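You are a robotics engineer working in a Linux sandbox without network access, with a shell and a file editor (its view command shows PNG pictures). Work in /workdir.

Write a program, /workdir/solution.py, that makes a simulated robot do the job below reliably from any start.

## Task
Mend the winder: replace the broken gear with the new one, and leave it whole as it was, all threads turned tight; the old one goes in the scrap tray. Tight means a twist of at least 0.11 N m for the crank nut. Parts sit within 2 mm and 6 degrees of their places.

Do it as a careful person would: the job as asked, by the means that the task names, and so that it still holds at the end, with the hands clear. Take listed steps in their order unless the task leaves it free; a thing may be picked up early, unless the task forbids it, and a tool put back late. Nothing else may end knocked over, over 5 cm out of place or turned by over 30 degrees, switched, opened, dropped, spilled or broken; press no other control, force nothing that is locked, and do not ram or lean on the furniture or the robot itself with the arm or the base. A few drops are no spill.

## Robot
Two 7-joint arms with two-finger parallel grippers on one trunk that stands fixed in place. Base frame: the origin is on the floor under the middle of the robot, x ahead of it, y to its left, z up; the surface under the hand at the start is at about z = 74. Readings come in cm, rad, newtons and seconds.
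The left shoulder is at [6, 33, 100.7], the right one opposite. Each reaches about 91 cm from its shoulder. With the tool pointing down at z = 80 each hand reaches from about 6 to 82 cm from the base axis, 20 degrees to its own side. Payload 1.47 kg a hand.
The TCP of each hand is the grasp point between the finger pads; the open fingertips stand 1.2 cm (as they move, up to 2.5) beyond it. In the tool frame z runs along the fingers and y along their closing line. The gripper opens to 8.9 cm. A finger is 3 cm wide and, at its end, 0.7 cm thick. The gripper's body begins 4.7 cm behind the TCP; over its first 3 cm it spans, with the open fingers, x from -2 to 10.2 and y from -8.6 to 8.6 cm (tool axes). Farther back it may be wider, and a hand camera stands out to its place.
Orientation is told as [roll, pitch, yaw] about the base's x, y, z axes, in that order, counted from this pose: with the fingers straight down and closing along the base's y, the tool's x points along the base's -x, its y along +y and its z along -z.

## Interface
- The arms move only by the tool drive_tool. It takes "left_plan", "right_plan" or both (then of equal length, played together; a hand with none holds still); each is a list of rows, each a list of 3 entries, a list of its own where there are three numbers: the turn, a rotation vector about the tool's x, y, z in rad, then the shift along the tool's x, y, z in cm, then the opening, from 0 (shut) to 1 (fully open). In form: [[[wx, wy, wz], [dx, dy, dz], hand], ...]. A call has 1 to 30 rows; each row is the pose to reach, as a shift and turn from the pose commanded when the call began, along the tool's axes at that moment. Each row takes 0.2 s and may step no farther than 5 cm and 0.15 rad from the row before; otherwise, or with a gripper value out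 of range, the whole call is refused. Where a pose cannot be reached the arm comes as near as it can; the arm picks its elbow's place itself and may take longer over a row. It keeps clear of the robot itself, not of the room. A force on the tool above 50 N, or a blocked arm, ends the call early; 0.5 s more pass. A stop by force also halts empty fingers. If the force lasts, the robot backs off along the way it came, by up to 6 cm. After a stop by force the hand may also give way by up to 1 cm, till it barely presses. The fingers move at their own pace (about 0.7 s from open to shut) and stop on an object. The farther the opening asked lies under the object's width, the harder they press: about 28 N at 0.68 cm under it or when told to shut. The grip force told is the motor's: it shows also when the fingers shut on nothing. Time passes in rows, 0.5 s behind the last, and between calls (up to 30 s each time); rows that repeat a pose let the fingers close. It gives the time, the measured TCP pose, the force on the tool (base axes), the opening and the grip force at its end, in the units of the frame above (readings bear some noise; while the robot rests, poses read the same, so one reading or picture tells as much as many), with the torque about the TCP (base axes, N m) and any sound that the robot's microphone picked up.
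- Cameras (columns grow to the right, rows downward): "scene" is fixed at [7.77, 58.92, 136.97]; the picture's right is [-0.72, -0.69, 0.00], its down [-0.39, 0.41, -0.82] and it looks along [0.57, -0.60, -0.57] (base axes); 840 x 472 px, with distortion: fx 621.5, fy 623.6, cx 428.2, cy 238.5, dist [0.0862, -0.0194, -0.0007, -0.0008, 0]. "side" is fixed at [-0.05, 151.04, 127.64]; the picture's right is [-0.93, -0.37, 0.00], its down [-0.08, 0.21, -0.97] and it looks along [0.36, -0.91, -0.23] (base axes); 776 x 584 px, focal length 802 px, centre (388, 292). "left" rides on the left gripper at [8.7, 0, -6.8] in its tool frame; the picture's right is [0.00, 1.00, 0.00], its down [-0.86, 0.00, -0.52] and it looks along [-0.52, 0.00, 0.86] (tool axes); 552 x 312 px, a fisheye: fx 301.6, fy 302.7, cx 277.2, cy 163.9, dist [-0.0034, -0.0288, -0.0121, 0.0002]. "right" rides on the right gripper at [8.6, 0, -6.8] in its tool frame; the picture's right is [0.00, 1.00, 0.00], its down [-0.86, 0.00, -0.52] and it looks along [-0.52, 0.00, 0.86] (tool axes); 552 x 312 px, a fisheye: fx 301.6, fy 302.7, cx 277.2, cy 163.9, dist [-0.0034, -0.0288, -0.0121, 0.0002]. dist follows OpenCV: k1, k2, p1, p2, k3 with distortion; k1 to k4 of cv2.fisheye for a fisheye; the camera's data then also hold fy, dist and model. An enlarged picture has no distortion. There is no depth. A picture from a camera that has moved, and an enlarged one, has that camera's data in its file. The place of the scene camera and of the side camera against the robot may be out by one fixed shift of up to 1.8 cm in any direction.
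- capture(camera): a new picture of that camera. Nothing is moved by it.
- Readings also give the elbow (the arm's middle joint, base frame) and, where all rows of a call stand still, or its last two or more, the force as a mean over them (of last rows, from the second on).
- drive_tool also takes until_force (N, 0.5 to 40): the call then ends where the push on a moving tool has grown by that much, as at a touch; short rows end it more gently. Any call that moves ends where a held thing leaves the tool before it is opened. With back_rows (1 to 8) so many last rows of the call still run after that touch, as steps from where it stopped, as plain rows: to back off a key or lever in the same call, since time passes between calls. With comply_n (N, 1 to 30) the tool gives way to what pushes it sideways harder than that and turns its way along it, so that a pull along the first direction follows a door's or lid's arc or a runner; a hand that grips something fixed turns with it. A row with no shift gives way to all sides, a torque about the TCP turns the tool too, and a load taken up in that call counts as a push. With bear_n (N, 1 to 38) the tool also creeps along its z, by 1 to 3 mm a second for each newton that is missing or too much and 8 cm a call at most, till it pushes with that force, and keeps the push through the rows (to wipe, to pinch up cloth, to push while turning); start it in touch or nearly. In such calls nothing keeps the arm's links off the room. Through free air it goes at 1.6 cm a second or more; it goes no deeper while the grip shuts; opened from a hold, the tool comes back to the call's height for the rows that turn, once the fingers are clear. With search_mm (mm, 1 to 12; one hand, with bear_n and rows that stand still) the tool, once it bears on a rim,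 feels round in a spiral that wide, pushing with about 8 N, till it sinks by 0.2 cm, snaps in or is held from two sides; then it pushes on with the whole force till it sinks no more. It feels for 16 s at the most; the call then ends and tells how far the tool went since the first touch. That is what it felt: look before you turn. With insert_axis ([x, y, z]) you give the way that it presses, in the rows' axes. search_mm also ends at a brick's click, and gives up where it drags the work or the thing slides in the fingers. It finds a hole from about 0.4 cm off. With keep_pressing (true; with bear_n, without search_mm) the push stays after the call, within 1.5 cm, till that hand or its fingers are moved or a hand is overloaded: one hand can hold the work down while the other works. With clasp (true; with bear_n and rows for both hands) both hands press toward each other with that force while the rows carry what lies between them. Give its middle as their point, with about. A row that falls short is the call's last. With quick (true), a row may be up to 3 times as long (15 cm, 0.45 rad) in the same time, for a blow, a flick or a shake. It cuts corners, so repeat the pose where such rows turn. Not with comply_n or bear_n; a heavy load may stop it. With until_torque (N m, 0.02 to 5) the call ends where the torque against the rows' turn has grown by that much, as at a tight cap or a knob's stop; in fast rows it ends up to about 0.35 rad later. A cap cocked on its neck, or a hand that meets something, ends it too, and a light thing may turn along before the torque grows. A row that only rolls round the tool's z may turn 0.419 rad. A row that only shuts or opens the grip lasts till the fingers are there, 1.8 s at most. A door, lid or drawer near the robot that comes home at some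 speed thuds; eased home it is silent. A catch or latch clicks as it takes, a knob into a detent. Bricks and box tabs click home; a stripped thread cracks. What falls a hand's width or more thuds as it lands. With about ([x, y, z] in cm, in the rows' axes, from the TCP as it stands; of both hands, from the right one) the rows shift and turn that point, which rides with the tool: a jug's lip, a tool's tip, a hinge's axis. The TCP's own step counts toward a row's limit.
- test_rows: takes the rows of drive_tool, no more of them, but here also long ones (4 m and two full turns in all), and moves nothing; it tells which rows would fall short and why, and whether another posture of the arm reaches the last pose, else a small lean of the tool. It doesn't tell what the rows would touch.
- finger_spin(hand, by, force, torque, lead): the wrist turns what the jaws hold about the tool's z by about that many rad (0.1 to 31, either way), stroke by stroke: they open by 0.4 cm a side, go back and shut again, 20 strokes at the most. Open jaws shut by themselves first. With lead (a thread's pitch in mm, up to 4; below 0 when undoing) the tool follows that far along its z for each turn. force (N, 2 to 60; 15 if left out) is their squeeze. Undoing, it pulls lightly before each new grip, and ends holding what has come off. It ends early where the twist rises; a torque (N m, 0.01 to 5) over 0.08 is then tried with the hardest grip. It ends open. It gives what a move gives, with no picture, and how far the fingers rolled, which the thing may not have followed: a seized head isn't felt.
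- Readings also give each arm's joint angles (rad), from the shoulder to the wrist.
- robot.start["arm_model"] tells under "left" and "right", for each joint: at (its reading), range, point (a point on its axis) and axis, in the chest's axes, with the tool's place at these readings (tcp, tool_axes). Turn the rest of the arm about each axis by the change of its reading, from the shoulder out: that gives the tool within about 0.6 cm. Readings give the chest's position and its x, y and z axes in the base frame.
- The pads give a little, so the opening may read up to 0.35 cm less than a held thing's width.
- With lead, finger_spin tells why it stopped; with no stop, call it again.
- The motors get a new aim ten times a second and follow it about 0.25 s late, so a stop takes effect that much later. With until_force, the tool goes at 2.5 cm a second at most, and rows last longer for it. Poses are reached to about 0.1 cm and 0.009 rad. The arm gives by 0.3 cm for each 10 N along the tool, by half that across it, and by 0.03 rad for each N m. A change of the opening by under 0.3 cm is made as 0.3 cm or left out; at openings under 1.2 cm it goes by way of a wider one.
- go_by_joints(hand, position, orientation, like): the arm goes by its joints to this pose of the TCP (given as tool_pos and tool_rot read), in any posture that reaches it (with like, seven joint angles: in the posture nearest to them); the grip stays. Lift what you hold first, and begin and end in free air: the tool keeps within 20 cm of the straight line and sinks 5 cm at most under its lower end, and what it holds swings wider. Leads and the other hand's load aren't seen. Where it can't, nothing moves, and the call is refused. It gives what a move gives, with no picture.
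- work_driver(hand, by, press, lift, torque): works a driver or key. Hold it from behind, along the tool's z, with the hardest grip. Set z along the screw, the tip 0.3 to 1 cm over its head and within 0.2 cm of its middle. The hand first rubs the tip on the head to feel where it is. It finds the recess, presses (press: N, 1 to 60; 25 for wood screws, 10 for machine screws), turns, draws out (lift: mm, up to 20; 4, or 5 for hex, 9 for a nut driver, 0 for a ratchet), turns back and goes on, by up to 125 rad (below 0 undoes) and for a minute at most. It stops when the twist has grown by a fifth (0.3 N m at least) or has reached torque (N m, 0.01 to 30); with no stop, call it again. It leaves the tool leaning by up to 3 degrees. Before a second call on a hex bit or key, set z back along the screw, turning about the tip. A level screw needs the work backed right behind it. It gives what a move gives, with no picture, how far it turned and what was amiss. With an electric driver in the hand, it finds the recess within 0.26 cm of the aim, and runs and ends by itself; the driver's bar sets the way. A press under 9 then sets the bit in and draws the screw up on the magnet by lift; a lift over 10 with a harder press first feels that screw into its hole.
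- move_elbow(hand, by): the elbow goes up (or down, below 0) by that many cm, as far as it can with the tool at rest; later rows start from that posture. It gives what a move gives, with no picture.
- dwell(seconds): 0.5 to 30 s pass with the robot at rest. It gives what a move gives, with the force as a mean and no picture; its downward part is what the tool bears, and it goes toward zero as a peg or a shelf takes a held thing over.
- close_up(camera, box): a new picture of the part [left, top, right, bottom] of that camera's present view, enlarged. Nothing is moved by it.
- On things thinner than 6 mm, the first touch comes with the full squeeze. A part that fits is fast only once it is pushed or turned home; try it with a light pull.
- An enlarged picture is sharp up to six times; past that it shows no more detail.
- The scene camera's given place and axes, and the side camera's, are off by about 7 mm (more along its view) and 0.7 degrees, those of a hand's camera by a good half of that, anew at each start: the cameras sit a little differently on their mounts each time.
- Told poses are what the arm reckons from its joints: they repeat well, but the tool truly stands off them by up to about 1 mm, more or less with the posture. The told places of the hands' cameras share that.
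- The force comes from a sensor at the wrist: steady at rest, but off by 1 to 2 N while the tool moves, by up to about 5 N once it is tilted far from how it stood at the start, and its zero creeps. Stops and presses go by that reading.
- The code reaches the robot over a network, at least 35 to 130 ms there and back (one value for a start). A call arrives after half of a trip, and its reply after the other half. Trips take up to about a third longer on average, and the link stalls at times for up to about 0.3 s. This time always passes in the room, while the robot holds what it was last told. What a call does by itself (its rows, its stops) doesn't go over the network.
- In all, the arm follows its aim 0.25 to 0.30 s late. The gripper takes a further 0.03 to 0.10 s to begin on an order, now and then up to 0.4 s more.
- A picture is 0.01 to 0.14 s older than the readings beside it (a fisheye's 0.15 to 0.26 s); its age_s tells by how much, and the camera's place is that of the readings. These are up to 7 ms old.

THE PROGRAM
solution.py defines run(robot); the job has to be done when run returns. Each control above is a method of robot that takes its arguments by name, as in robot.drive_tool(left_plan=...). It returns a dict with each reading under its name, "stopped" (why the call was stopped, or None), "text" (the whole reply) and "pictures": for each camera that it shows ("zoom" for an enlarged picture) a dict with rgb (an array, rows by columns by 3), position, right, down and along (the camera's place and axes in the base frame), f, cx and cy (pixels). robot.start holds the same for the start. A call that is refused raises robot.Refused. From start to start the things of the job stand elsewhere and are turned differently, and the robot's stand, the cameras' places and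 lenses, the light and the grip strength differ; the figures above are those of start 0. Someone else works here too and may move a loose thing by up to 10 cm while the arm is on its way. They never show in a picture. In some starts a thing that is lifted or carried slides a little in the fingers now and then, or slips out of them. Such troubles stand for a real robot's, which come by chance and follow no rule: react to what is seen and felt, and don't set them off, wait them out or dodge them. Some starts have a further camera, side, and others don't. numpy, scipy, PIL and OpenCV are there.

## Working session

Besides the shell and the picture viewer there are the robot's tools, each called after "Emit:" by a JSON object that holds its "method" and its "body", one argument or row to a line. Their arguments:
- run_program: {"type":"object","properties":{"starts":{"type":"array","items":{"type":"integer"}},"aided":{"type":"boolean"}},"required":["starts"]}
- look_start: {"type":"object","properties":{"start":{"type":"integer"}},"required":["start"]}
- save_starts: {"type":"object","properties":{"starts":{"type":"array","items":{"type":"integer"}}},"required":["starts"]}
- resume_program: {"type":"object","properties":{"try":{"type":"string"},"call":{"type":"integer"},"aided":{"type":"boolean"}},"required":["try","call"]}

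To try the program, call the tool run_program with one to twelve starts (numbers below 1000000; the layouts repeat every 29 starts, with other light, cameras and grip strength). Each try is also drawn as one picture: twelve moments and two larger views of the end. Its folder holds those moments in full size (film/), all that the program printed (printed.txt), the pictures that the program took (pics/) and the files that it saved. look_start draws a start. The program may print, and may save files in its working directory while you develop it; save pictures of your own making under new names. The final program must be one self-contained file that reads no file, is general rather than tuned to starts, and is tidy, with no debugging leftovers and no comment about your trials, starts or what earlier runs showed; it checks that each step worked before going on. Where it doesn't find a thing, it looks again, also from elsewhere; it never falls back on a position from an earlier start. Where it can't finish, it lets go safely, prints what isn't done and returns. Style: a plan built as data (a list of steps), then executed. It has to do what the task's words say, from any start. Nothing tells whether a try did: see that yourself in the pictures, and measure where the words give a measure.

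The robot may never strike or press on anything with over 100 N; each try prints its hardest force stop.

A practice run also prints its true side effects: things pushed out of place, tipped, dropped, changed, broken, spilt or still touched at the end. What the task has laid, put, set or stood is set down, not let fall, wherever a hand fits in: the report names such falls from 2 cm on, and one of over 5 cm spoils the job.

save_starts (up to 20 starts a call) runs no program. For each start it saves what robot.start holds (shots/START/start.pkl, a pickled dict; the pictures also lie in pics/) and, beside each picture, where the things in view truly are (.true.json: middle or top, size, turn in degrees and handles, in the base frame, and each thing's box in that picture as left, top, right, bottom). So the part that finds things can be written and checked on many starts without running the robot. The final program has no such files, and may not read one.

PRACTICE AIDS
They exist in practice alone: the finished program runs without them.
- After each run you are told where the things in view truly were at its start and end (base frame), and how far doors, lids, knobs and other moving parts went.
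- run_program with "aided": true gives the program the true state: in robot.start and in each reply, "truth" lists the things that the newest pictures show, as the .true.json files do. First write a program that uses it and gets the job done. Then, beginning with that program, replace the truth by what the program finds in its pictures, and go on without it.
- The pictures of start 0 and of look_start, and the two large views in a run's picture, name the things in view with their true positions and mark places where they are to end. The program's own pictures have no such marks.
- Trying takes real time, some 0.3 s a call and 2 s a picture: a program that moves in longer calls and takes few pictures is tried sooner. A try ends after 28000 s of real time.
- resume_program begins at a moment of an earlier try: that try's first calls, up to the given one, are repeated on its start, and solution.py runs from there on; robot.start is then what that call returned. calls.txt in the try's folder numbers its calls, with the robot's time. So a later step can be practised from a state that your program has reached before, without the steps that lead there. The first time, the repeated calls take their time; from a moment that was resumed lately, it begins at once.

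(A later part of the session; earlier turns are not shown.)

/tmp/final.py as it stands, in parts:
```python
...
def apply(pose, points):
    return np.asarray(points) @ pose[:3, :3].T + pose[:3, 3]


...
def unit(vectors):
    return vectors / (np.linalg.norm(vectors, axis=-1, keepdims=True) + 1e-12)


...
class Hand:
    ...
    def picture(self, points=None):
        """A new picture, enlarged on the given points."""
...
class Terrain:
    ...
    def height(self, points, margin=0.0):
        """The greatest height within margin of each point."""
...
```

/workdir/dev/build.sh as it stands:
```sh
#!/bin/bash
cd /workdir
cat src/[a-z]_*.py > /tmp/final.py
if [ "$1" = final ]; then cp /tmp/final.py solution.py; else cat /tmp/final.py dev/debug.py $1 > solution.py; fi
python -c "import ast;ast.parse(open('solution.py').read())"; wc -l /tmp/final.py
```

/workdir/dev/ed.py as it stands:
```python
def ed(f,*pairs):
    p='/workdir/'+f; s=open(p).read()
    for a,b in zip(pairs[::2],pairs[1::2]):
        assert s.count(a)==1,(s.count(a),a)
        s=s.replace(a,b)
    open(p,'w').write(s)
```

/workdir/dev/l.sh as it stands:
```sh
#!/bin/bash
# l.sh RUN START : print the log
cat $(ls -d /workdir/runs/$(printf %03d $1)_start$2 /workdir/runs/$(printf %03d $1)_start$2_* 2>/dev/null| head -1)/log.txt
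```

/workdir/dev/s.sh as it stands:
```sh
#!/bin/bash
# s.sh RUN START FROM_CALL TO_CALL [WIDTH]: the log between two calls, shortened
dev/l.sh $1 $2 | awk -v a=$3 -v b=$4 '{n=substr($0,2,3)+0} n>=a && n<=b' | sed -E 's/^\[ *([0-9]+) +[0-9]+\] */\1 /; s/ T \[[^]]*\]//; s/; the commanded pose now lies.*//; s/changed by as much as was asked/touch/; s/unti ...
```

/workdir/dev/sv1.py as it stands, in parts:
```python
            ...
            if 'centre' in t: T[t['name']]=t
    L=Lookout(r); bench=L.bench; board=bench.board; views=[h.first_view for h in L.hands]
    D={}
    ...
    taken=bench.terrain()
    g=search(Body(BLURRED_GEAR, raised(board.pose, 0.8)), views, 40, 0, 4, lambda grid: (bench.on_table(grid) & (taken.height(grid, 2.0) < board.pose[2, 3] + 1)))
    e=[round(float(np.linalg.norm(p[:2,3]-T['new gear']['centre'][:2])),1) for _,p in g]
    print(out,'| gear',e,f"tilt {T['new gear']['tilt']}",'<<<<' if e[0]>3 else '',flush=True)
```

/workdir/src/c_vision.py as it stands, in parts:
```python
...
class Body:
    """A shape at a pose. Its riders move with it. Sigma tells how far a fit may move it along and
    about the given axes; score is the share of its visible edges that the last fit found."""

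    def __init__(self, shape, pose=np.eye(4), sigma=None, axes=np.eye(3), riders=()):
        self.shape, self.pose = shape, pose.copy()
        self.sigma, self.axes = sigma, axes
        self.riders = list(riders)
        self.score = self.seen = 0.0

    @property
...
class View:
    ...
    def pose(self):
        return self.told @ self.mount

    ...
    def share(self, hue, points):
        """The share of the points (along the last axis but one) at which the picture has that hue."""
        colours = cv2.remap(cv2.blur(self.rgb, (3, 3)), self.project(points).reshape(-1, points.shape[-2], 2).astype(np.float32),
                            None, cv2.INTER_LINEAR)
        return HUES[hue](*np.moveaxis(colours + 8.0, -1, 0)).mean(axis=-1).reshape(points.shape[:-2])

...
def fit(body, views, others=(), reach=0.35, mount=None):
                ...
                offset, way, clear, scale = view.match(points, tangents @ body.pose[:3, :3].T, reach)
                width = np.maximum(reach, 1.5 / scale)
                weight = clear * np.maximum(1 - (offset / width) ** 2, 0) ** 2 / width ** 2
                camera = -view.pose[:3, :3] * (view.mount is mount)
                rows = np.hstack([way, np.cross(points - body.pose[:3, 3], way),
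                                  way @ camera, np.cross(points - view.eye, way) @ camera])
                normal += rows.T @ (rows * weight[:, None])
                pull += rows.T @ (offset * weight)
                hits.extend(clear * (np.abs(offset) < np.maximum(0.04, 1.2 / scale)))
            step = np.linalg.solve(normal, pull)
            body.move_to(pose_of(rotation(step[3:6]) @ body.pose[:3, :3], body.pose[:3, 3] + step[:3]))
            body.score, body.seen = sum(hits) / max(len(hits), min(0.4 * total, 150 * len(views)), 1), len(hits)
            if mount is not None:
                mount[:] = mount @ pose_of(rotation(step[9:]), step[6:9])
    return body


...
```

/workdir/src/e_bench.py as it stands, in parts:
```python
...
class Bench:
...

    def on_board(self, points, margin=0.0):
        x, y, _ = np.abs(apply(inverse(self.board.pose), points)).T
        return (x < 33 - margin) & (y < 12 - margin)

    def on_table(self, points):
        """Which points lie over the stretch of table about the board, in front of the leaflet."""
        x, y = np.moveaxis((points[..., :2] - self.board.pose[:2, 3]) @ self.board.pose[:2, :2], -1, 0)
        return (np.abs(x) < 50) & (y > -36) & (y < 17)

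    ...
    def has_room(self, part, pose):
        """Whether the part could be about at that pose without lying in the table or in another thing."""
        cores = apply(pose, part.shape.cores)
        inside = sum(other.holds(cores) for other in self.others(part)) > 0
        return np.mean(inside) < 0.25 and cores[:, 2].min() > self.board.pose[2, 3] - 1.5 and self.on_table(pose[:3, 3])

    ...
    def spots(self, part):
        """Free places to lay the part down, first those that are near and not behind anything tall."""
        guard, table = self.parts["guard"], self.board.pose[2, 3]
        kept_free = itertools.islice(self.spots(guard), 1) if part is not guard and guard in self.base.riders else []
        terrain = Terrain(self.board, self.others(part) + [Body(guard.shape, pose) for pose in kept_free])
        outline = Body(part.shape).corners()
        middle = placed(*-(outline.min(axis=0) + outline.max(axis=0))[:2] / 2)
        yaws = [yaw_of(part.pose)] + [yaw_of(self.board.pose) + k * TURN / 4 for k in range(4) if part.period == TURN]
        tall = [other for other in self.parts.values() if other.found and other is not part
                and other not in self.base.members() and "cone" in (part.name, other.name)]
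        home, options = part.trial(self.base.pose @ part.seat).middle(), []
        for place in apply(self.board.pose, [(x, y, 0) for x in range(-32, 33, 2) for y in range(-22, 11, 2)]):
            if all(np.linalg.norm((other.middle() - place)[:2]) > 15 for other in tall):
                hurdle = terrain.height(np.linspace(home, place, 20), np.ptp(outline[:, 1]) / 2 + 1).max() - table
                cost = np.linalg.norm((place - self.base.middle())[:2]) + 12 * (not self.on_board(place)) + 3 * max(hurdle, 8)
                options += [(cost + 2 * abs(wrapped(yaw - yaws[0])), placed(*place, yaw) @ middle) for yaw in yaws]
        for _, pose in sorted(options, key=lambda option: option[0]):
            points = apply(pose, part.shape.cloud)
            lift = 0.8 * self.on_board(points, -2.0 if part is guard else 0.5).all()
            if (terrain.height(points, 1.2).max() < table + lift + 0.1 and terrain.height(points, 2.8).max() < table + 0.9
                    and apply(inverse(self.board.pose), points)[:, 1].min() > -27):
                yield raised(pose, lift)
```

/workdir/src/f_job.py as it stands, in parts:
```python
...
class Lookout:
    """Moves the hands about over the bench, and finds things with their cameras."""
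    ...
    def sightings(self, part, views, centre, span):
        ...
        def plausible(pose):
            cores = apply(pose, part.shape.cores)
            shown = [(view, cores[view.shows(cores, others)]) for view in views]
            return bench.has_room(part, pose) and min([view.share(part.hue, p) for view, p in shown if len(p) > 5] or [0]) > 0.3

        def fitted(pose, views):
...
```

View /tmp/a.png

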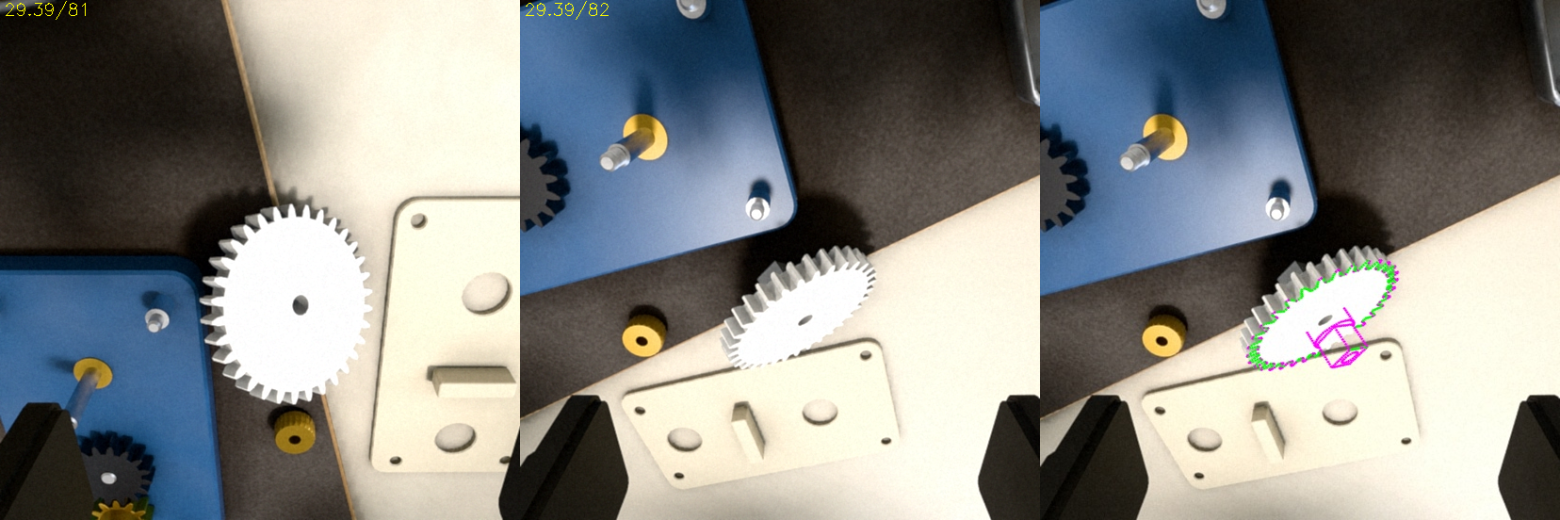

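```bash
cd /workdir; python - <<'E'
exec(open('dev/ed.py').read())
ed('src/c_vision.py','''                hits.extend(clear * (np.abs(offset) < np.maximum(0.04, 1.2 / scale)))
''','''                hits.append(clear * (np.abs(offset) < np.maximum(0.04, 1.2 / scale)))
''','''            body.score, body.seen = sum(hits) / max(len(hits), min(0.4 * total, 150 * len(views)), 1), len(hits)
''','''            body.seen = sum(map(len, hits))
            body.score = min([sum(map(np.sum, hits)) / max(body.seen, min(0.4 * total, 150 * len(views)), 1)]
                             + [2 * found.mean() for found in hits if len(found) > 0.2 * body.seen])
''','''    about the given axes; score is the share of its visible edges that the last fit found."""''','''    about the given axes; score is the share of its visible edges that the last fit found, but at
    most twice their share in any one picture."""''')
ed('src/f_job.py','''            return bench.has_room(part, pose) and min([view.share(part.hue, p) for view, p in shown if len(p) > 5] or [0]) > 0.3
''','''            edge_on = part.teeth and all(abs(unit(view.eye - pose[:3, 3]) @ pose[:3, 2]) < 0.2 for view in views)
            return (not edge_on and bench.has_room(part, pose)
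                    and min([view.share(part.hue, points) for view, points in shown if len(points) > 5] or [0]) > 0.3)
''','''            bench.on_table(grid) & (taken.height(grid, 2.0) < board.pose[2, 3] + 1)))''','''            bench.on_board(grid, -5) & (taken.height(grid, 2.0) < board.pose[2, 3] + 1)))''')
ed('src/e_bench.py','''    def on_board(self, points, margin=0.0):
        x, y, _ = np.abs(apply(inverse(self.board.pose), points)).T
        return (x < 33 - margin) & (y < 12 - margin)
''','''    def from_board(self, points):
        """How far the points lie from the board's middle, along it and away from the robot."""
        return np.moveaxis((points[..., :2] - self.board.pose[:2, 3]) @ self.board.pose[:2, :2], -1, 0)

    def on_board(self, points, margin=0.0):
        x, y = np.abs(self.from_board(points))
        return (x < 33 - margin) & (y < 12 - margin)
''','''        x, y = np.moveaxis((points[..., :2] - self.board.pose[:2, 3]) @ self.board.pose[:2, :2], -1, 0)
        return (np.abs(x) < 50)''','''        x, y = self.from_board(points)
        return (np.abs(x) < 50)''','''apply(inverse(self.board.pose), points)[:, 1].min() > -27''','''self.from_board(points)[1].min() > -27''')
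E
sed -i 's/(bench.on_table(grid) & (taken/(bench.on_board(grid,-5) \& (taken/; s/::4\]/::2]/' dev/sv1.py
python - <<'E'
import re
s=open('/workdir/dev/sv1.py').read()
s=s.replace("    L=Lookout(r)","    if not all(k in T for k in ('scrap tray','winder base','new gear')): continue\n    L=Lookout(r)")
s=s.replace("f\"tilt {T['new gear']['tilt']}\"","f\"tilt {T['new gear']['tilt']}\",bench.from_board(np.array(T['new gear']['centre']))")
open('/workdir/dev/sv1.py','w').write(s)
E
export OMP_NUM_THREADS=1 OPENBLAS_NUM_THREADS=1; (python dev/sv1.py 0 > /tmp/sv0.txt 2>&1 &  python dev/sv1.py 1 > /tmp/sv1.txt 2>&1; wait); sort -n /tmp/sv0.txt /tmp/sv1.txt | awk -F'|' '{print substr($1,1,3), substr($1,15,20), $4}' | awk '/<<<</ || NR%6==0'; cat /tmp/sv0.txt /tmp/sv1.txt | grep -o 'tilt [0-9]* \[.*\]' | awk '{print $NF}' | sort -n | tr '\n' ' '
```

```text
  4 board 0.58 err 0.5   gear [59.1, 16.4, 25.7, 29.0] tilt 0 [28.63  7.18] <<<<
  5 board 0.52 err 0.3   gear [0.4, 2.3, 2.1, 1.7] tilt 0 [26.85  9.46] 
 10 board 0.46 err 0.3   gear [61.6, 60.3, 0.8, 20.4] tilt 8 [34.88  8.35] <<<<
 11 board 0.49 err 0.6   gear [0.5, 2.2, 2.5, 13.2] tilt 0 [32.02  3.83] 
 17 board 0.51 err 0.4   gear [0.8, 56.3, 58.8, 49.2] tilt 0 [29.16 11.11] 
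 23 board 0.62 err 0.4   gear [0.3, 1.7, 2.3, 2.3] tilt 0 [19.11  9.65] 
 26 board 0.60 err 0.3   gear [20.4, 0.5, 56.9, 1.7] tilt 9 [28.49 12.94] <<<<
 56 board 0.52 err 0.0   gear [0.4, 22.7, 2.5, 29.3] tilt 0 [25.91 10.09] 
 63 board 0.57 err 0.8   gear [0.8, 1.5, 1.5, 2.5] tilt 0 [27.26  8.89] 
 68 board 0.48 err 0.6   gear [13.3, 32.1, 15.2, 55.0] tilt 8 [34.71  9.18] <<<<
 69 board 0.43 err 0.4   gear [0.7, 1.6, 16.4, 38.4] tilt 0 [32.03  5.01] 
 75 board 0.68 err 0.5   gear [0.7, 3.0, 57.4, 1.9] tilt 0 [29.13 10.35] 
 81 board 0.46 err 0.4   gear [0.4, 10.3, 11.4, 11.8] tilt 0 [18.46  9.28] 
 87 board 0.53 err 0.6   gear [1.6, 1.4, 1.0, 40.6] tilt 0 [29.62  6.76] 
 88 board 0.46 err 0.8   gear [31.1, 0.7, 38.6, 29.0] tilt 10 [32.73 12.15] <<<<
 94 board 0.50 err 0.2   gear [0.3, 2.0, 9.1, 2.3] tilt 0 [21.64 11.55] 
] ] ] ] ] 3.46] 3.59] 3.83] 5.01] 6.68] 6.74] 6.76] 6.85] 6.88] 7.18] 7.36] 7.44] 7.49] 7.91] 7.99] 8.05] 8.09] 8.12] 8.15] 8.23] 8.35] 8.67] 8.75] 8.82] 8.89] 9.18] 9.28] 9.41] 9.46] 9.52] 9.65] 9.84] 9.86] 9.87] 9.92] 10.03] 10.09] 10.25] 10.25] 10.29] 10.32] 10.35] 10.35] 10.61] 10.63] 10.64] 10.64] 10.66] 10.74] 10.84] 10.97] 11.02] 11.04] 11.11] 11.49] 11.53] 11.54] 11.55] 12.03] 12.06] 12.15] 12.86] 12.94] 
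```

```bash
cd /workdir; dev/build.sh
```

```text
1779 /tmp/final.py
```

Emit:
{"method": "run_program", "body": {
  "starts": [56,68,88,91,104,105,106,107,108,109,110,111],
  "aided": true
}}

```text
start 56: the program ran to its end; ended at 853 s after 249 calls; force stops 0; side effects: none; picture: runs/032_start56/film.png
truly, at the start (base frame, cm): winder base middle [72.1, 13.9, 80.1], turned -99.0 degrees; new gear middle [78.8, -11.1, 76.4], turned 92.0 degrees; spindle pinion middle [72.8, 18.5, 78.3], turned -99.0 degrees; gear guard middle [71.9, 12.8, 78.8], turned -99.0 degrees; winder crank middle [71.0, 7.2, 80.7], turned -99.0 degrees; winding cone middle [72.8, 18.5, 83.3], turned -99.0 degrees; crank nut middle [71.3, 9.0, 80.9], turned -99.0 degrees; broken gear middle [71.3, 9.0, 78.3], turned -99.0 degrees; scrap tray top [62.6, -6.2, 75.2], turned -1.0 degrees; scrap tray middle [62.6, -6.2, 75.8], turned -91.0 degrees
truly, at the end (base frame, cm): winder base middle [72.0, 13.8, 80.1], turned -99.0 degrees; new gear middle [71.2, 9.0, 78.3], turned 82.0 degrees; spindle pinion middle [72.8, 18.4, 78.3], turned -100.0 degrees; gear guard middle [71.9, 12.7, 78.8], turned -99.0 degrees; winder crank middle [71.0, 7.2, 80.7], turned -98.0 degrees; winding cone middle [72.8, 18.4, 83.3], turned -99.0 degrees; crank nut middle [71.3, 9.0, 80.9], turned 70.0 degrees; broken gear middle [62.7, -6.2, 76.8], turned -99.0 degrees; scrap tray top [62.6, -6.3, 75.2], turned -1.0 degrees; lavender soap middle [67.0, 70.0, 75.0], turned -95.0 degrees
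calls 249 pictures 55 t 853 real 1393

start 68: the program ran to its end; ended at 913 s after 264 calls; force stops 0; side effects: none; picture: runs/032_start68/film.png
truly, at the start (base frame, cm): winder base middle [62.4, 21.6, 80.1], turned -102.0 degrees; new gear middle [72.0, -24.9, 76.2], turned 159.0 degrees; gear guard middle [62.1, 20.5, 78.8], turned -102.0 degrees; winder crank middle [61.0, 15.0, 80.7], turned -102.0 degrees; winding cone middle [63.3, 26.2, 83.3], turned -102.0 degrees; crank nut middle [61.3, 16.8, 80.9], turned -102.0 degrees; broken gear middle [61.3, 16.8, 78.3], turned -102.0 degrees; scrap tray top [60.4, -3.8, 75.2], turned 88.0 degrees; scrap tray middle [60.4, -3.8, 75.8], turned -2.0 degrees; winder parts board middle [63.0, 9.6, 74.4], turned -89.0 degrees
truly, at the end (base frame, cm): winder base middle [62.3, 21.5, 80.1], turned -102.0 degrees; new gear middle [61.2, 16.8, 78.3], turned 166.0 degrees; gear guard middle [62.0, 20.4, 78.8], turned -102.0 degrees; winder crank middle [60.8, 15.0, 80.7], turned -104.0 degrees; winding cone middle [63.3, 26.1, 83.3], turned -101.0 degrees; crank nut middle [61.3, 16.7, 80.9], turned -95.0 degrees; broken gear middle [60.4, -3.6, 76.8], turned -102.0 degrees; scrap tray top [60.4, -3.8, 75.2], turned 88.0 degrees; lavender soap middle [62.0, 65.0, 75.0], turned -95.0 degrees; folded jumper middle [45.4, 80.5, 78.3], turned -89.0 degrees; cedar ring middle [63.0, 73.0, 74.8], turned 90.0 degrees; folded jumper middle [46.0, 81.3, 75.8], turned -91.0 degrees; woollens tray middle [43.5, 83.5, 75.1], turned -90.0 degrees
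the guard slipped out of the left hand; looking again
calls 264 pictures 62 t 913 real 1517

start 88: the program ran to its end; ended at 972 s after 274 calls; force stops 0; side effects: none; picture: runs/032_start88/film.png
truly, at the start (base frame, cm): winder base middle [63.8, 19.9, 80.1], turned -93.0 degrees; new gear middle [71.1, -14.5, 76.4], turned 44.0 degrees; gear guard middle [63.7, 18.8, 78.8], turned -93.0 degrees; winder crank middle [63.4, 13.2, 80.7], turned -93.0 degrees; winding cone middle [64.0, 24.6, 83.3], turned -93.0 degrees; crank nut middle [63.5, 15.0, 80.9], turned -93.0 degrees; broken gear middle [63.5, 15.0, 78.3], turned -93.0 degrees; scrap tray top [52.7, -1.8, 75.2], turned 9.0 degrees; scrap tray middle [52.7, -1.8, 75.8], turned -81.0 degrees; winder parts board middle [59.4, 18.7, 74.4], turned -90.0 degrees
truly, at the end (base frame, cm): winder base middle [63.7, 20.0, 80.1], turned -94.0 degrees; new gear middle [63.4, 15.1, 78.3], turned 86.0 degrees; gear guard middle [63.6, 18.8, 78.8], turned -94.0 degrees; winder crank middle [63.3, 13.3, 80.7], turned -94.0 degrees; winding cone middle [64.0, 24.7, 83.3], turned -94.0 degrees; crank nut middle [63.4, 15.1, 80.9], turned 109.0 degrees; broken gear middle [52.7, -1.8, 76.8], turned -93.0 degrees; scrap tray top [52.7, -1.8, 75.2], turned 9.0 degrees; lavender soap middle [57.0, 70.0, 75.0], turned -95.0 degrees; winder parts board middle [59.4, 18.8, 74.4], turned -90.0 degrees; cedar ring middle [58.0, 78.0, 74.8], turned 90.0 degrees
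calls 274 pictures 62 t 972 real 1692

start 91: the program ran to its end; ended at 795 s after 232 calls; force stops 0; side effects: none; picture: runs/032_start91/film.png
truly, at the start (base frame, cm): winder base middle [61.8, 10.5, 80.1], turned -75.0 degrees; new gear middle [70.9, -32.3, 76.4], turned -132.0 degrees; gear guard middle [62.1, 9.4, 78.8], turned -75.0 degrees; winder crank middle [63.5, 4.0, 80.7], turned -75.0 degrees; winding cone middle [60.6, 15.0, 83.3], turned -75.0 degrees; crank nut middle [63.1, 5.7, 80.9], turned -75.0 degrees; broken gear middle [63.1, 5.7, 78.3], turned -75.0 degrees; scrap tray top [65.9, -14.8, 75.2], turned -50.0 degrees; lavender soap middle [62.0, 50.0, 75.0], turned -95.0 degrees
truly, at the end (base frame, cm): winder base middle [61.9, 10.5, 80.1], turned -75.0 degrees; new gear middle [63.1, 5.8, 78.3], turned -75.0 degrees; gear guard middle [62.2, 9.4, 78.8], turned -75.0 degrees; winder crank middle [63.6, 4.0, 80.7], turned -75.0 degrees; winding cone middle [60.7, 15.0, 83.3], turned -75.0 degrees; crank nut middle [63.1, 5.7, 80.9], turned -68.0 degrees; broken gear middle [66.0, -14.8, 76.8], turned -75.0 degrees; scrap tray top [65.9, -14.8, 75.2], turned -50.0 degrees; folded jumper middle [45.4, 65.5, 78.3], turned -89.0 degrees; lavender soap middle [62.0, 50.0, 75.0], turned -95.0 degrees; folded jumper middle [46.0, 66.3, 75.8], turned -91.0 degrees; cedar ring middle [63.0, 58.0, 74.8], turned 90.0 degrees; woollens tray middle [43.5, 68.5, 75.1], turned -90.0 degrees; scrap tray middle [65.9, -14.8, 75.8], turned -140.0 degrees
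calls 232 pictures 53 t 795 real 1298

start 104: the program ran to its end; ended at 867 s after 250 calls; force stops 0; side effects: none; picture: runs/032_start104/film.png
truly, at the start (base frame, cm): winder base middle [69.6, 15.2, 80.1], turned -73.0 degrees; new gear middle [77.5, -22.9, 76.4], turned 14.0 degrees; spindle pinion middle [68.3, 19.7, 78.3], turned -73.0 degrees; gear guard middle [69.9, 14.1, 78.8], turned -73.0 degrees; winder crank middle [71.5, 8.7, 80.7], turned -73.0 degrees; winding cone middle [68.3, 19.7, 83.3], turned -73.0 degrees; crank nut middle [71.0, 10.5, 80.9], turned -73.0 degrees; broken gear middle [71.0, 10.5, 78.3], turned -73.0 degrees; scrap tray top [62.1, -13.5, 75.2], turned -4.0 degrees; scrap tray middle [62.1, -13.5, 75.8], turned -94.0 degrees
truly, at the end (base frame, cm): winder base middle [69.5, 15.1, 80.1], turned -74.0 degrees; new gear middle [70.8, 10.4, 78.3], turned 14.0 degrees; spindle pinion middle [68.2, 19.6, 78.3], turned -74.0 degrees; gear guard middle [69.8, 14.1, 78.8], turned -74.0 degrees; winder crank middle [71.2, 8.6, 80.7], turned -76.0 degrees; winding cone middle [68.2, 19.6, 83.3], turned -75.0 degrees; crank nut middle [70.8, 10.4, 80.9], turned 27.0 degrees; broken gear middle [62.1, -13.5, 76.8], turned -73.0 degrees; scrap tray top [62.1, -13.5, 75.2], turned -4.0 degrees; lavender soap middle [67.0, 65.0, 75.0], turned -95.0 degrees; folded jumper middle [50.4, 80.5, 78.3], turned -89.0 degrees; scrap tray middle [62.1, -13.5, 75.8], turned -94.0 degrees; folded jumper middle [51.0, 81.3, 75.8], turned -91.0 degrees; cedar ring middle [68.0, 73.0, 74.8], turned 90.0 degrees
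calls 250 pictures 54 t 867 real 1346

start 105: the program ran to its end; ended at 810 s after 233 calls; force stops 0; side effects: none; picture: runs/032_start105/film.png
truly, at the start (base frame, cm): winder base middle [60.2, 15.7, 80.1], turned -101.0 degrees; new gear middle [67.3, -15.5, 76.4], turned 10.0 degrees; gear guard middle [60.0, 14.5, 78.8], turned -101.0 degrees; winder crank middle [58.9, 9.0, 80.7], turned -101.0 degrees; winding cone middle [61.2, 20.2, 83.3], turned -101.0 degrees; crank nut middle [59.3, 10.8, 80.9], turned -101.0 degrees; broken gear middle [59.3, 10.8, 78.3], turned -101.0 degrees; scrap tray top [49.9, -6.4, 75.2], turned -135.0 degrees; scrap tray middle [49.9, -6.4, 75.8], turned 135.0 degrees; winder parts board middle [57.6, 7.3, 74.4], turned -94.0 degrees
truly, at the end (base frame, cm): winder base middle [59.9, 15.7, 80.1], turned -103.0 degrees; new gear middle [58.9, 10.9, 78.3], turned -13.0 degrees; gear guard middle [59.7, 14.6, 78.8], turned -102.0 degrees; winder crank middle [58.4, 9.2, 80.7], turned -103.0 degrees; winding cone middle [60.9, 20.3, 83.3], turned -102.0 degrees; crank nut middle [58.9, 10.9, 80.9], turned -10.0 degrees; broken gear middle [49.9, -6.5, 76.8], turned -101.0 degrees; scrap tray top [49.9, -6.4, 75.2], turned -135.0 degrees; lavender soap middle [57.0, 60.0, 75.0], turned -95.0 degrees; cedar ring middle [58.0, 68.0, 74.8], turned 90.0 degrees; folded jumper middle [40.4, 75.5, 78.3], turned -89.0 degrees; folded jumper middle [41.0, 76.3, 75.8], turned -91.0 degrees; woollens tray middle [38.5, 78.5, 75.1], turned -90.0 degrees; scrap tray middle [49.9, -6.4, 75.8], turned 135.0 degrees
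calls 233 pictures 53 t 810 real 1430

start 106: the program ran to its end; ended at 824 s after 234 calls; force stops 0; side effects: none; picture: runs/032_start106/film.png
truly, at the start (base frame, cm): winder base middle [59.3, 9.1, 80.1], turned -66.0 degrees; new gear middle [65.4, -22.1, 76.4], turned -40.0 degrees; gear guard middle [59.8, 8.1, 78.8], turned -66.0 degrees; winder crank middle [62.1, 3.0, 80.7], turned -66.0 degrees; winding cone middle [57.4, 13.4, 83.3], turned -66.0 degrees; crank nut middle [61.3, 4.6, 80.9], turned -66.0 degrees; broken gear middle [61.3, 4.6, 78.3], turned -66.0 degrees; scrap tray top [51.6, -15.1, 75.2], turned -4.0 degrees; scrap tray middle [51.6, -15.1, 75.8], turned -94.0 degrees; winder parts board middle [58.4, 5.7, 74.4], turned -94.0 degrees
truly, at the end (base frame, cm): winder base middle [59.0, 9.2, 80.1], turned -66.0 degrees; new gear middle [61.0, 4.7, 78.3], turned -66.0 degrees; gear guard middle [59.4, 8.2, 78.8], turned -66.0 degrees; winder crank middle [61.7, 3.0, 80.7], turned -66.0 degrees; winding cone middle [57.1, 13.5, 83.3], turned -66.0 degrees; crank nut middle [61.0, 4.7, 80.9], turned -14.0 degrees; broken gear middle [51.6, -15.0, 76.8], turned -66.0 degrees; scrap tray top [51.6, -15.1, 75.2], turned -4.0 degrees; lavender soap middle [57.0, 65.0, 75.0], turned -95.0 degrees; scrap tray middle [51.6, -15.1, 75.8], turned -94.0 degrees; cedar ring middle [58.0, 73.0, 74.8], turned 90.0 degrees; folded jumper middle [40.4, 80.5, 78.3], turned -89.0 degrees; folded jumper middle [41.0, 81.3, 75.8], turned -91.0 degrees
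calls 234 pictures 54 t 824 real 1408

start 107: the program ran to its end; ended at 862 s after 238 calls; force stops 0; side effects: none; picture: runs/032_start107/film.png
truly, at the start (base frame, cm): winder base middle [64.9, 11.8, 80.1], turned -85.0 degrees; new gear middle [75.9, -13.5, 76.4], turned 77.0 degrees; gear guard middle [65.0, 10.7, 78.8], turned -85.0 degrees; winder crank middle [65.5, 5.1, 80.7], turned -85.0 degrees; winding cone middle [64.4, 16.4, 83.3], turned -85.0 degrees; crank nut middle [65.3, 6.9, 80.9], turned -85.0 degrees; broken gear middle [65.3, 6.9, 78.3], turned -85.0 degrees; scrap tray top [61.4, -8.7, 75.2], turned -80.0 degrees; scrap tray middle [61.4, -8.7, 75.8], turned -170.0 degrees; winder parts board middle [65.0, 14.2, 74.4], turned -91.0 degrees
truly, at the end (base frame, cm): winder base middle [64.8, 11.7, 80.1], turned -85.0 degrees; new gear middle [65.2, 6.8, 78.3], turned 98.0 degrees; gear guard middle [64.9, 10.6, 78.8], turned -85.0 degrees; winder crank middle [65.4, 5.0, 80.7], turned -82.0 degrees; winding cone middle [64.4, 16.4, 83.3], turned -85.0 degrees; crank nut middle [65.2, 6.8, 80.9], turned -169.0 degrees; broken gear middle [61.4, -8.6, 76.8], turned -85.0 degrees; scrap tray top [61.3, -8.7, 75.2], turned -80.0 degrees; lavender soap middle [62.0, 70.0, 75.0], turned -95.0 degrees; winder parts board middle [65.0, 14.2, 74.4], turned -91.0 degrees; cedar ring middle [63.0, 78.0, 74.8], turned 90.0 degrees
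calls 238 pictures 54 t 862 real 1534

start 108: the program ran to its end; ended at 857 s after 244 calls; force stops 0; side effects: none; picture: runs/032_start108/film.png
truly, at the start (base frame, cm): winder base middle [63.0, 22.0, 80.1], turned -99.0 degrees; new gear middle [73.9, -17.7, 76.4], turned -13.0 degrees; gear guard middle [62.8, 20.9, 78.8], turned -99.0 degrees; winder crank middle [62.0, 15.4, 80.7], turned -99.0 degrees; winding cone middle [63.7, 26.7, 83.3], turned -99.0 degrees; crank nut middle [62.3, 17.2, 80.9], turned -99.0 degrees; broken gear middle [62.3, 17.2, 78.3], turned -99.0 degrees; scrap tray top [63.0, 0.3, 75.2], turned 86.0 degrees; scrap tray middle [63.0, 0.3, 75.8], turned -4.0 degrees; winder parts board middle [62.7, 12.6, 74.4], turned -90.0 degrees
truly, at the end (base frame, cm): winder base middle [62.8, 22.0, 80.1], turned -100.0 degrees; new gear middle [61.9, 17.1, 78.3], turned -9.0 degrees; gear guard middle [62.6, 20.9, 78.8], turned -100.0 degrees; winder crank middle [61.7, 15.4, 80.7], turned -99.0 degrees; winding cone middle [63.6, 26.6, 83.3], turned -100.0 degrees; crank nut middle [61.9, 17.1, 80.9], turned -3.0 degrees; broken gear middle [62.9, 0.2, 76.8], turned -98.0 degrees; scrap tray top [63.0, 0.3, 75.2], turned 86.0 degrees; lavender soap middle [62.0, 65.0, 75.0], turned -95.0 degrees; folded jumper middle [45.4, 80.5, 78.3], turned -89.0 degrees; cedar ring middle [63.0, 73.0, 74.8], turned 90.0 degrees; folded jumper middle [46.0, 81.3, 75.8], turned -91.0 degrees; winder parts board middle [62.7, 12.6, 74.4], turned -90.0 degrees
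calls 244 pictures 55 t 857 real 1407

start 109: the program ran to its end; ended at 792 s after 227 calls; force stops 0; side effects: none; picture: runs/032_start109/film.png
truly, at the start (base frame, cm): winder base middle [64.3, 9.9, 80.1], turned -103.0 degrees; new gear middle [68.6, -23.2, 76.4], turned 152.0 degrees; gear guard middle [64.1, 8.8, 78.8], turned -103.0 degrees; winder crank middle [62.8, 3.4, 80.7], turned -103.0 degrees; winding cone middle [65.4, 14.5, 83.3], turned -103.0 degrees; crank nut middle [63.2, 5.1, 80.9], turned -103.0 degrees; broken gear middle [63.2, 5.1, 78.3], turned -103.0 degrees; scrap tray top [55.0, -13.7, 75.2], turned -7.0 degrees; winder parts board middle [62.9, 6.7, 74.4], turned -97.0 degrees; scrap tray middle [55.0, -13.7, 75.8], turned -97.0 degrees
truly, at the end (base frame, cm): winder base middle [64.3, 9.9, 80.1], turned -104.0 degrees; new gear middle [63.1, 5.2, 78.3], turned 166.0 degrees; gear guard middle [64.0, 8.9, 78.8], turned -104.0 degrees; winder crank middle [62.7, 3.4, 80.7], turned -104.0 degrees; winding cone middle [65.3, 14.5, 83.3], turned -104.0 degrees; crank nut middle [63.1, 5.1, 80.9], turned 172.0 degrees; broken gear middle [55.0, -13.6, 76.8], turned -104.0 degrees; scrap tray top [55.0, -13.7, 75.2], turned -7.0 degrees; lavender soap middle [62.0, 60.0, 75.0], turned -95.0 degrees; folded jumper middle [45.4, 75.5, 78.3], turned -89.0 degrees; cedar ring middle [63.0, 68.0, 74.8], turned 90.0 degrees; folded jumper middle [46.0, 76.3, 75.8], turned -91.0 degrees; scrap tray middle [55.0, -13.7, 75.8], turned -97.0 degrees; woollens tray middle [43.5, 78.5, 75.1], turned -90.0 degrees
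calls 227 pictures 52 t 792 real 1311

start 110: the program ran to its end; ended at 830 s after 254 calls; force stops 0; side effects: none; picture: runs/032_start110/film.png
truly, at the start (base frame, cm): winder base middle [59.5, 20.6, 80.1], turned -80.0 degrees; new gear middle [67.4, -10.1, 76.4], turned 32.0 degrees; gear guard middle [59.7, 19.5, 78.8], turned -80.0 degrees; winder crank middle [60.6, 14.0, 80.7], turned -80.0 degrees; winding cone middle [58.7, 25.2, 83.3], turned -80.0 degrees; crank nut middle [60.3, 15.8, 80.9], turned -80.0 degrees; broken gear middle [60.3, 15.8, 78.3], turned -80.0 degrees; scrap tray top [48.6, -4.2, 75.2], turned -109.0 degrees; scrap tray middle [48.6, -4.2, 75.8], turned 161.0 degrees; winder parts board middle [58.8, 9.1, 74.4], turned -92.0 degrees
truly, at the end (base frame, cm): winder base middle [59.5, 20.7, 80.1], turned -81.0 degrees; new gear middle [60.3, 15.8, 78.3], turned 9.0 degrees; gear guard middle [59.7, 19.6, 78.8], turned -80.0 degrees; winder crank middle [60.7, 14.1, 80.7], turned -81.0 degrees; winding cone middle [58.8, 25.3, 83.3], turned -80.0 degrees; crank nut middle [60.3, 15.8, 80.9], turned -177.0 degrees; broken gear middle [48.2, -4.1, 76.8], turned -80.0 degrees; scrap tray top [48.6, -4.2, 75.2], turned -109.0 degrees; lavender soap middle [57.0, 65.0, 75.0], turned -95.0 degrees; cedar ring middle [58.0, 73.0, 74.8], turned 90.0 degrees; folded jumper middle [40.4, 80.5, 78.3], turned -89.0 degrees; folded jumper middle [41.0, 81.3, 75.8], turned -91.0 degrees
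calls 254 pictures 56 t 830 real 1473

start 111: the program ran to its end; ended at 967 s after 295 calls; force stops 0; side effects: none; picture: runs/032_start111/film.png
truly, at the start (base frame, cm): winder base middle [55.9, 8.9, 80.1], turned -97.0 degrees; new gear middle [61.8, -19.7, 76.4], turned 36.0 degrees; gear guard middle [55.8, 7.7, 78.8], turned -97.0 degrees; winder crank middle [55.1, 2.2, 80.7], turned -97.0 degrees; winding cone middle [56.5, 13.5, 83.3], turned -97.0 degrees; crank nut middle [55.3, 4.0, 80.9], turned -97.0 degrees; broken gear middle [55.3, 4.0, 78.3], turned -97.0 degrees; scrap tray top [47.9, -11.5, 75.2], turned -95.0 degrees; scrap tray middle [47.9, -11.5, 75.8], turned 175.0 degrees; winder parts board middle [57.9, 0.3, 74.4], turned -89.0 degrees; lavender soap middle [57.0, 55.0, 75.0], turned -95.0 degrees
truly, at the end (base frame, cm): winder base middle [55.9, 8.8, 80.1], turned -97.0 degrees; new gear middle [55.3, 4.0, 78.3], turned -6.0 degrees; gear guard middle [55.8, 7.7, 78.8], turned -97.0 degrees; winder crank middle [55.1, 2.2, 80.7], turned -96.0 degrees; winding cone middle [56.5, 13.5, 83.3], turned 170.0 degrees; crank nut middle [55.3, 3.9, 80.9], turned -91.0 degrees; broken gear middle [48.0, -11.6, 76.8], turned -97.0 degrees; scrap tray top [48.0, -11.5, 75.2], turned -96.0 degrees; lavender soap middle [57.0, 55.0, 75.0], turned -95.0 degrees; cedar ring middle [58.0, 63.0, 74.8], turned 90.0 degrees; folded jumper middle [40.4, 70.5, 78.3], turned -89.0 degrees; folded jumper middle [41.0, 71.3, 75.8], turned -91.0 degrees; woollens tray middle [38.5, 73.5, 75.1], turned -90.0 degrees; scrap tray middle [48.0, -11.5, 75.8], turned 174.0 degrees
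the cone does not go home; looking again
calls 295 pictures 66 t 967 real 1792
```

```bash
cd /workdir; dev/l.sh 32 111 | grep -n "carry_out\|TROUBLE" | tail -6; dev/l.sh 32 111 | grep -E "pinion|= cone" | sed -E 's/^\[ *([0-9]+) +[0-9]+\] */\1 /' | cut -c1-150 | uniq | head -40
```

```text
361:[178   530] carry_out  crank
396:[197   578] carry_out  nut
434:[220   762] carry_out  cone
544:[263   916]   TROUBLE the cone does not go home
599:[290   956] carry_out  crank
602:[290   956]  carry_out  cone
29 = cone [56.54 13.55 78.62] y-97.5 t0.2 seat [ 0. -0.  0.] | err [0.04 0.04 0.07] dyaw -0.5 tilt 0
38 = cone [38.86 8.41 75.51] y-97.5 t0.2 seat [18.37 -3.07  0.  ] | err [-0.06  0.01 -0.04] dyaw -0.5 tilt 1
43 = cone [38.97 8.55 74.03] y-97.5 t0.2 seat [18.23 -4.55  0.  ] | err [ 0.05 -0.05  0.08] dyaw -0.5 tilt 0
45 = cone [38.90 8.61 74.01] y-97.5 t0.0 seat [18.28 -4.57  0.  ] | err [-0.    0.01  0.06] dyaw -0.5 tilt 0
220 = cone [38.90 8.61 74.01] y-97.5 t0.0 seat [18.29 -4.55  0.  ] | err [-0.    0.01  0.06] dyaw -0.5 tilt 0
229 = cone [56.55 13.61 80.38] y-97.2 t0.3 seat [0.14 1.79 0.  ] | err [-0.07  0.    0.43] dyaw 1.8 tilt 0
232 = cone [56.46 13.49 80.58] y-97.2 t3.2 seat [0.04 2.   0.06] | err [-0.24  0.16  0.12] dyaw 1.8 tilt 0
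235 = cone [56.47 13.54 80.79] y-97.5 t0.4 seat [0.03 2.2  0.01] | err [-0.14  0.17  0.14] dyaw 1.5 tilt 3
244 = cone [56.47 13.62 80.79] y-96.8 t0.2 seat [0.07 2.21 0.  ] | err [-0.13  0.4   0.74] dyaw 32.2 tilt 1
253 = cone [56.47 13.33 80.20] y-96.4 t0.3 seat [0.22 1.62 0.  ] | err [-0.05  0.02  0.05] dyaw -27.4 tilt 0
256 = cone [56.47 13.59 80.78] y-96.9 t0.2 seat [0.08 2.2  0.  ] | err [-0.04  0.08  0.03] dyaw -26.9 tilt 0
266 = cone [38.96 8.38 75.54] y-66.7 t0.2 seat [18.19 -3.05  0.  ] | err [-0.05  0.08 -0.01] dyaw 3.3 tilt 1
271 = cone [38.87 8.45 73.99] y-66.8 t0.2 seat [18.25 -4.6   0.  ] | err [-0.01  0.04  0.04] dyaw 3.2 tilt 0
274 = cone [38.90 8.42 74.01] y-66.8 t0.0 seat [18.24 -4.58  0.  ] | err [-0.    0.02  0.06] dyaw 3.2 tilt 0
282 = cone [56.36 13.66 80.79] y-97.2 t0.1 seat [0.12 2.21 0.  ] | err [-0.03  0.07 -0.06] dyaw 2.8 tilt 0
286 = cone [56.45 13.59 78.60] y-97.7 t0.1 seat [0.01 0.02 0.  ] | err [-0.05  0.1   0.05] dyaw 2.3 tilt 0
290 = cone [56.48 13.56 78.62] y-97.7 t0.4 seat [0.06 0.05 0.01] | err [-0.02  0.02  0.07] dyaw 2.3 tilt 0
```

```bash
cd /workdir; dev/s.sh 32 111 220 262 175 | grep -v "fit in see_held" | sed -E 's/ J \[[^]]*\]//'
```

```text
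220 fit winder v[50, 51] (False,) score 0.72 n2161 flat [55.22 4.02 74.80] y-97.8 t0.1 | err [-0.02  0.09 -0.01] dyaw -0.8 tilt 0 0.8s
220 fit nut v[50, 51] (False,) score 0.73 n606 free [55.19 4.00 80.13] y-97.6 t1.2 | err [ 0.    0.1  -0.07] dyaw -6.6 tilt 0 0.3s
220 = nut [55.19 4.00 80.13] y-97.6 t1.2 seat [ 0.04 -0.02  0.02] | err [ 0.    0.1  -0.07] dyaw -6.6 tilt 0
220 carry_out  cone
220 review cone
220 = cone [38.90 8.61 74.01] y-97.5 t0.0 seat [18.29 -4.55  0.  ] | err [-0.    0.01  0.06] dyaw -0.5 tilt 0
220 choose_grasp cone 
220 approach left cone 
221 . l 1  -> [58.9, 5.91, 94.36] [0.0, 0.002, 2.426] F [0.3, -0.1, -0.3] o 5.95  
222 . l 9  -> [38.86, 8.65, 86.37] [0.0, -0.002, 2.484] F [0.6, 0.0, -0.3] o 5.95  
223 fit cone v[52] (False,) score 0.81 n321 flat [38.92 8.63 74.01] y-97.5 t0.0 | err [0.02 0.03 0.06] dyaw -0.5 tilt 0 0.1s
224 . l 1  -> [38.89, 8.63, 85.38] [0.0, -0.004, 2.484] F [0.0, 0.1, -0.2] o 5.95  
225 . l 10 {'uf': 5} -> [38.95, 8.6, 81.85] [0.0, -0.002, 2.485] F [0.1, 0.4, 0.1] o 5.95  
226 . l 1  -> [38.94, 8.57, 81.94] [0.0, -0.002, 2.484] F [0.0, 0.4, 0.2] o 3.55  
226 lift left cone
227 . l 3 {'uf': 9} -> [38.9, 8.6, 82.93] [0.002, -0.002, 2.484] F [0.3, -0.2, 0.0] o 3.41  
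227 insert left
227 line_up left
228 . l 15  -> [56.54, 13.65, 88.86] [-0.002, 0.003, 2.492] F [0.4, 0.5, 2.5] o 3.41  
228 see_held left winder
229 fit winder v[53] (False,) score 0.69 n1041 flat [55.14 4.02 74.81] y-97.9 t0.0 | err [-0.09  0.07  0.01] dyaw -0.9 tilt 0 0.4s
229 = cone [56.55 13.61 80.38] y-97.2 t0.3 seat [0.14 1.79 0.  ] | err [-0.07  0.    0.43] dyaw 1.8 tilt 0
230 . l 2  -> [56.39, 13.59, 89.26] [0.0, 0.002, 2.492] F [0.2, 0.0, -0.6] o 3.41  
231 . l 1  -> [56.4, 13.6, 89.28] [0.0, 0.002, 2.492] F [0.2, -0.1, -0.8] o 3.41  
231 see_held left winder
232 fit winder v[54] (False,) score 0.70 n1040 flat [55.13 4.02 74.81] y-97.9 t0.0 | err [-0.1   0.08  0.01] dyaw -0.9 tilt 0 0.5s
232 = cone [56.46 13.49 80.58] y-97.2 t3.2 seat [0.04 2.   0.06] | err [-0.24  0.16  0.12] dyaw 1.8 tilt 0
233 . l 1  -> [56.79, 13.4, 89.52] [0.002, -0.049, 2.487] F [0.1, 0.3, -0.6] o 3.41  
234 . l 1  -> [56.78, 13.38, 89.52] [0.002, -0.049, 2.487] F [0.1, 0.1, -0.4] o 3.41  
234 see_held left winder
235 fit winder v[55] (False,) score 0.75 n1042 flat [55.15 4.02 74.81] y-97.9 t0.0 | err [-0.08  0.07  0.01] dyaw -0.9 tilt 0 0.5s
235 = cone [56.47 13.54 80.79] y-97.5 t0.4 seat [0.03 2.2  0.01] | err [-0.14  0.17  0.14] dyaw 1.5 tilt 3
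236 . l 3 {'uf': 3} -> [56.77, 13.3, 88.98] [-0.007, -0.052, 2.487] F [0.5, 0.2, -0.4] o 3.29  
237 . l 15 {'uf': 3} -> [56.77, 13.29, 88.09] [-0.007, -0.052, 2.487] F [-0.2, 0.4, 0.4] o 3.29 row 9: F touch
238 . l 1 {'bear_n': 5, 'search_mm': 2, 'insert_axis': [0.05319253857978331, 0.0037445702257765195, 0.9985772539134172]} -> [56.69, 13.38, 88.06] [-0.004, -0.052, 2.471] F [-0
239 . l 9 {'uf': 3} -> [56.62, 13.4, 88.05] [-0.004, -0.051, 2.48] F [0.0, 0.2, 0.6] o 3.29 row 3: F touch
240 . l 1 {'bear_n': 5, 'search_mm': 2, 'insert_axis': [0.05197656850149629, 0.003994582566252774, 0.9986403154474242]} -> [56.52, 13.48, 88.01] [-0.005, -0.052, 2.471] F [0.3
241 . l 8 {'uf': 3} -> [56.48, 13.48, 88.01] [-0.007, -0.051, 2.48] F [1.5, -0.1, -0.4] o 3.29 row 3: F touch
241 lift left cone
242 . l 4 {'uf': 9} -> [56.43, 13.51, 89.55] [-0.005, -0.051, 2.48] F [0.5, 0.0, -1.1] o 3.29  
242 line_up left
243 . l 10  -> [56.66, 13.24, 89.51] [-0.002, -0.058, 1.976] F [0.3, 0.2, -0.8] o 3.29  
243 see_held left winder
244 fit winder v[56] (False,) score 0.80 n730 flat [55.19 4.05 74.80] y-97.7 t0.0 | err [-0.05  0.11 -0.  ] dyaw -0.7 tilt 0 0.5s
244 = cone [56.47 13.62 80.79] y-96.8 t0.2 seat [0.07 2.21 0.  ] | err [-0.13  0.4   0.74] dyaw 32.2 tilt 1
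245 . l 3 {'uf': 3} -> [56.63, 13.2, 89.41] [0.0, -0.058, 1.976] F [0.4, 0.0, -0.2] o 3.29 row 3: F touch
246 . l 18 {'uf': 3} -> [56.61, 13.17, 89.41] [-0.002, -0.058, 1.976] F [0.6, 0.0, -0.1] o 3.29 row 3: F touch
247 . l 1 {'bear_n': 5, 'search_mm': 2, 'insert_axis': [0.05447175512335384, 0.002379644578222126, 0.9985124762292479]} -> [56.53, 13.27, 89.35] [-0.002, -0.052, 1.957] F [0.0
248 . l 17 {'uf': 3} -> [56.51, 13.29, 89.35] [-0.004, -0.051, 1.969] F [0.6, 0.1, 0.7] o 3.29 row 3: F touch
249 . l 1 {'bear_n': 5, 'search_mm': 2, 'insert_axis': [0.05197656850149629, 0.0019972952777156106, 0.9986463073272656]} -> [56.41, 13.44, 89.33] [0.007, -0.054, 1.95] F [-1.3
250 . l 17 {'uf': 3} -> [56.41, 13.44, 89.32] [0.0, -0.05, 1.967] F [0.7, 0.2, 0.4] o 3.31 row 3: F touch
250 lift left cone
251 . l 1 {'uf': 9} -> [56.44, 13.56, 89.61] [0.0, -0.05, 1.969] F [0.6, 0.5, -1.2] o 3.31  
251 line_up left
252 . l 10  -> [56.46, 13.19, 89.5] [-0.007, -0.056, 1.459] F [0.6, 0.3, -1.1] o 3.31  
252 see_held left winder
253 fit winder v[57] (False,) score 0.71 n377 flat [55.13 4.05 74.80] y-97.9 t0.0 | err [-0.1   0.11  0.  ] dyaw -0.9 tilt 0 0.4s
253 = cone [56.47 13.33 80.20] y-96.4 t0.3 seat [0.22 1.62 0.  ] | err [-0.05  0.02  0.05] dyaw -27.4 tilt 0
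254 . l 2  -> [56.48, 13.45, 90.11] [-0.005, -0.056, 1.45] F [0.7, 0.2, -1.0] o 3.31  
255 . l 1  -> [56.48, 13.45, 90.09] [-0.005, -0.056, 1.45] F [0.7, 0.5, -1.2] o 3.31  
255 see_held left winder
256 fit winder v[58] (False,) score 0.68 n308 flat [55.11 4.08 74.80] y-97.7 t0.0 | err [-0.13  0.13  0.  ] dyaw -0.7 tilt 0 0.4s
256 = cone [56.47 13.59 80.78] y-96.9 t0.2 seat [0.08 2.2  0.  ] | err [-0.04  0.08  0.03] dyaw -26.9 tilt 0
257 . l 3 {'uf': 3} -> [56.39, 13.47, 89.63] [-0.005, -0.056, 1.45] F [0.7, 0.5, -1.0] o 3.31  
258 . l 15 {'uf': 3} -> [56.44, 13.45, 89.31] [-0.005, -0.056, 1.45] F [0.7, 0.5, -0.2] o 3.31 row 4: F touch
259 . l 1 {'bear_n': 5, 'search_mm': 2, 'insert_axis': [0.05371720938160256, 0.00402367860818501, 0.9985480816799518]} -> [56.23, 13.38, 89.25] [-0.007, -0.054, 1.44] F [1.2, 
260 . l 13 {'uf': 3} -> [56.19, 13.37, 89.25] [-0.009, -0.056, 1.445] F [1.2, 0.2, 0.4] o 3.31 row 3: F touch
261 . l 1 {'bear_n': 5, 'search_mm': 2, 'insert_axis': [0.05397375982610955, 0.006989739396618889, 0.9985178900717808]} -> [56.08, 13.51, 89.21] [-0.007, -0.047, 1.422] F [0.1
262 . l 13 {'uf': 3} -> [56.08, 13.65, 89.21] [-0.012, -0.054, 1.436] F [0.9, 0.0, 0.4] o 3.31 row 2: F touch
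262 lift left cone
```

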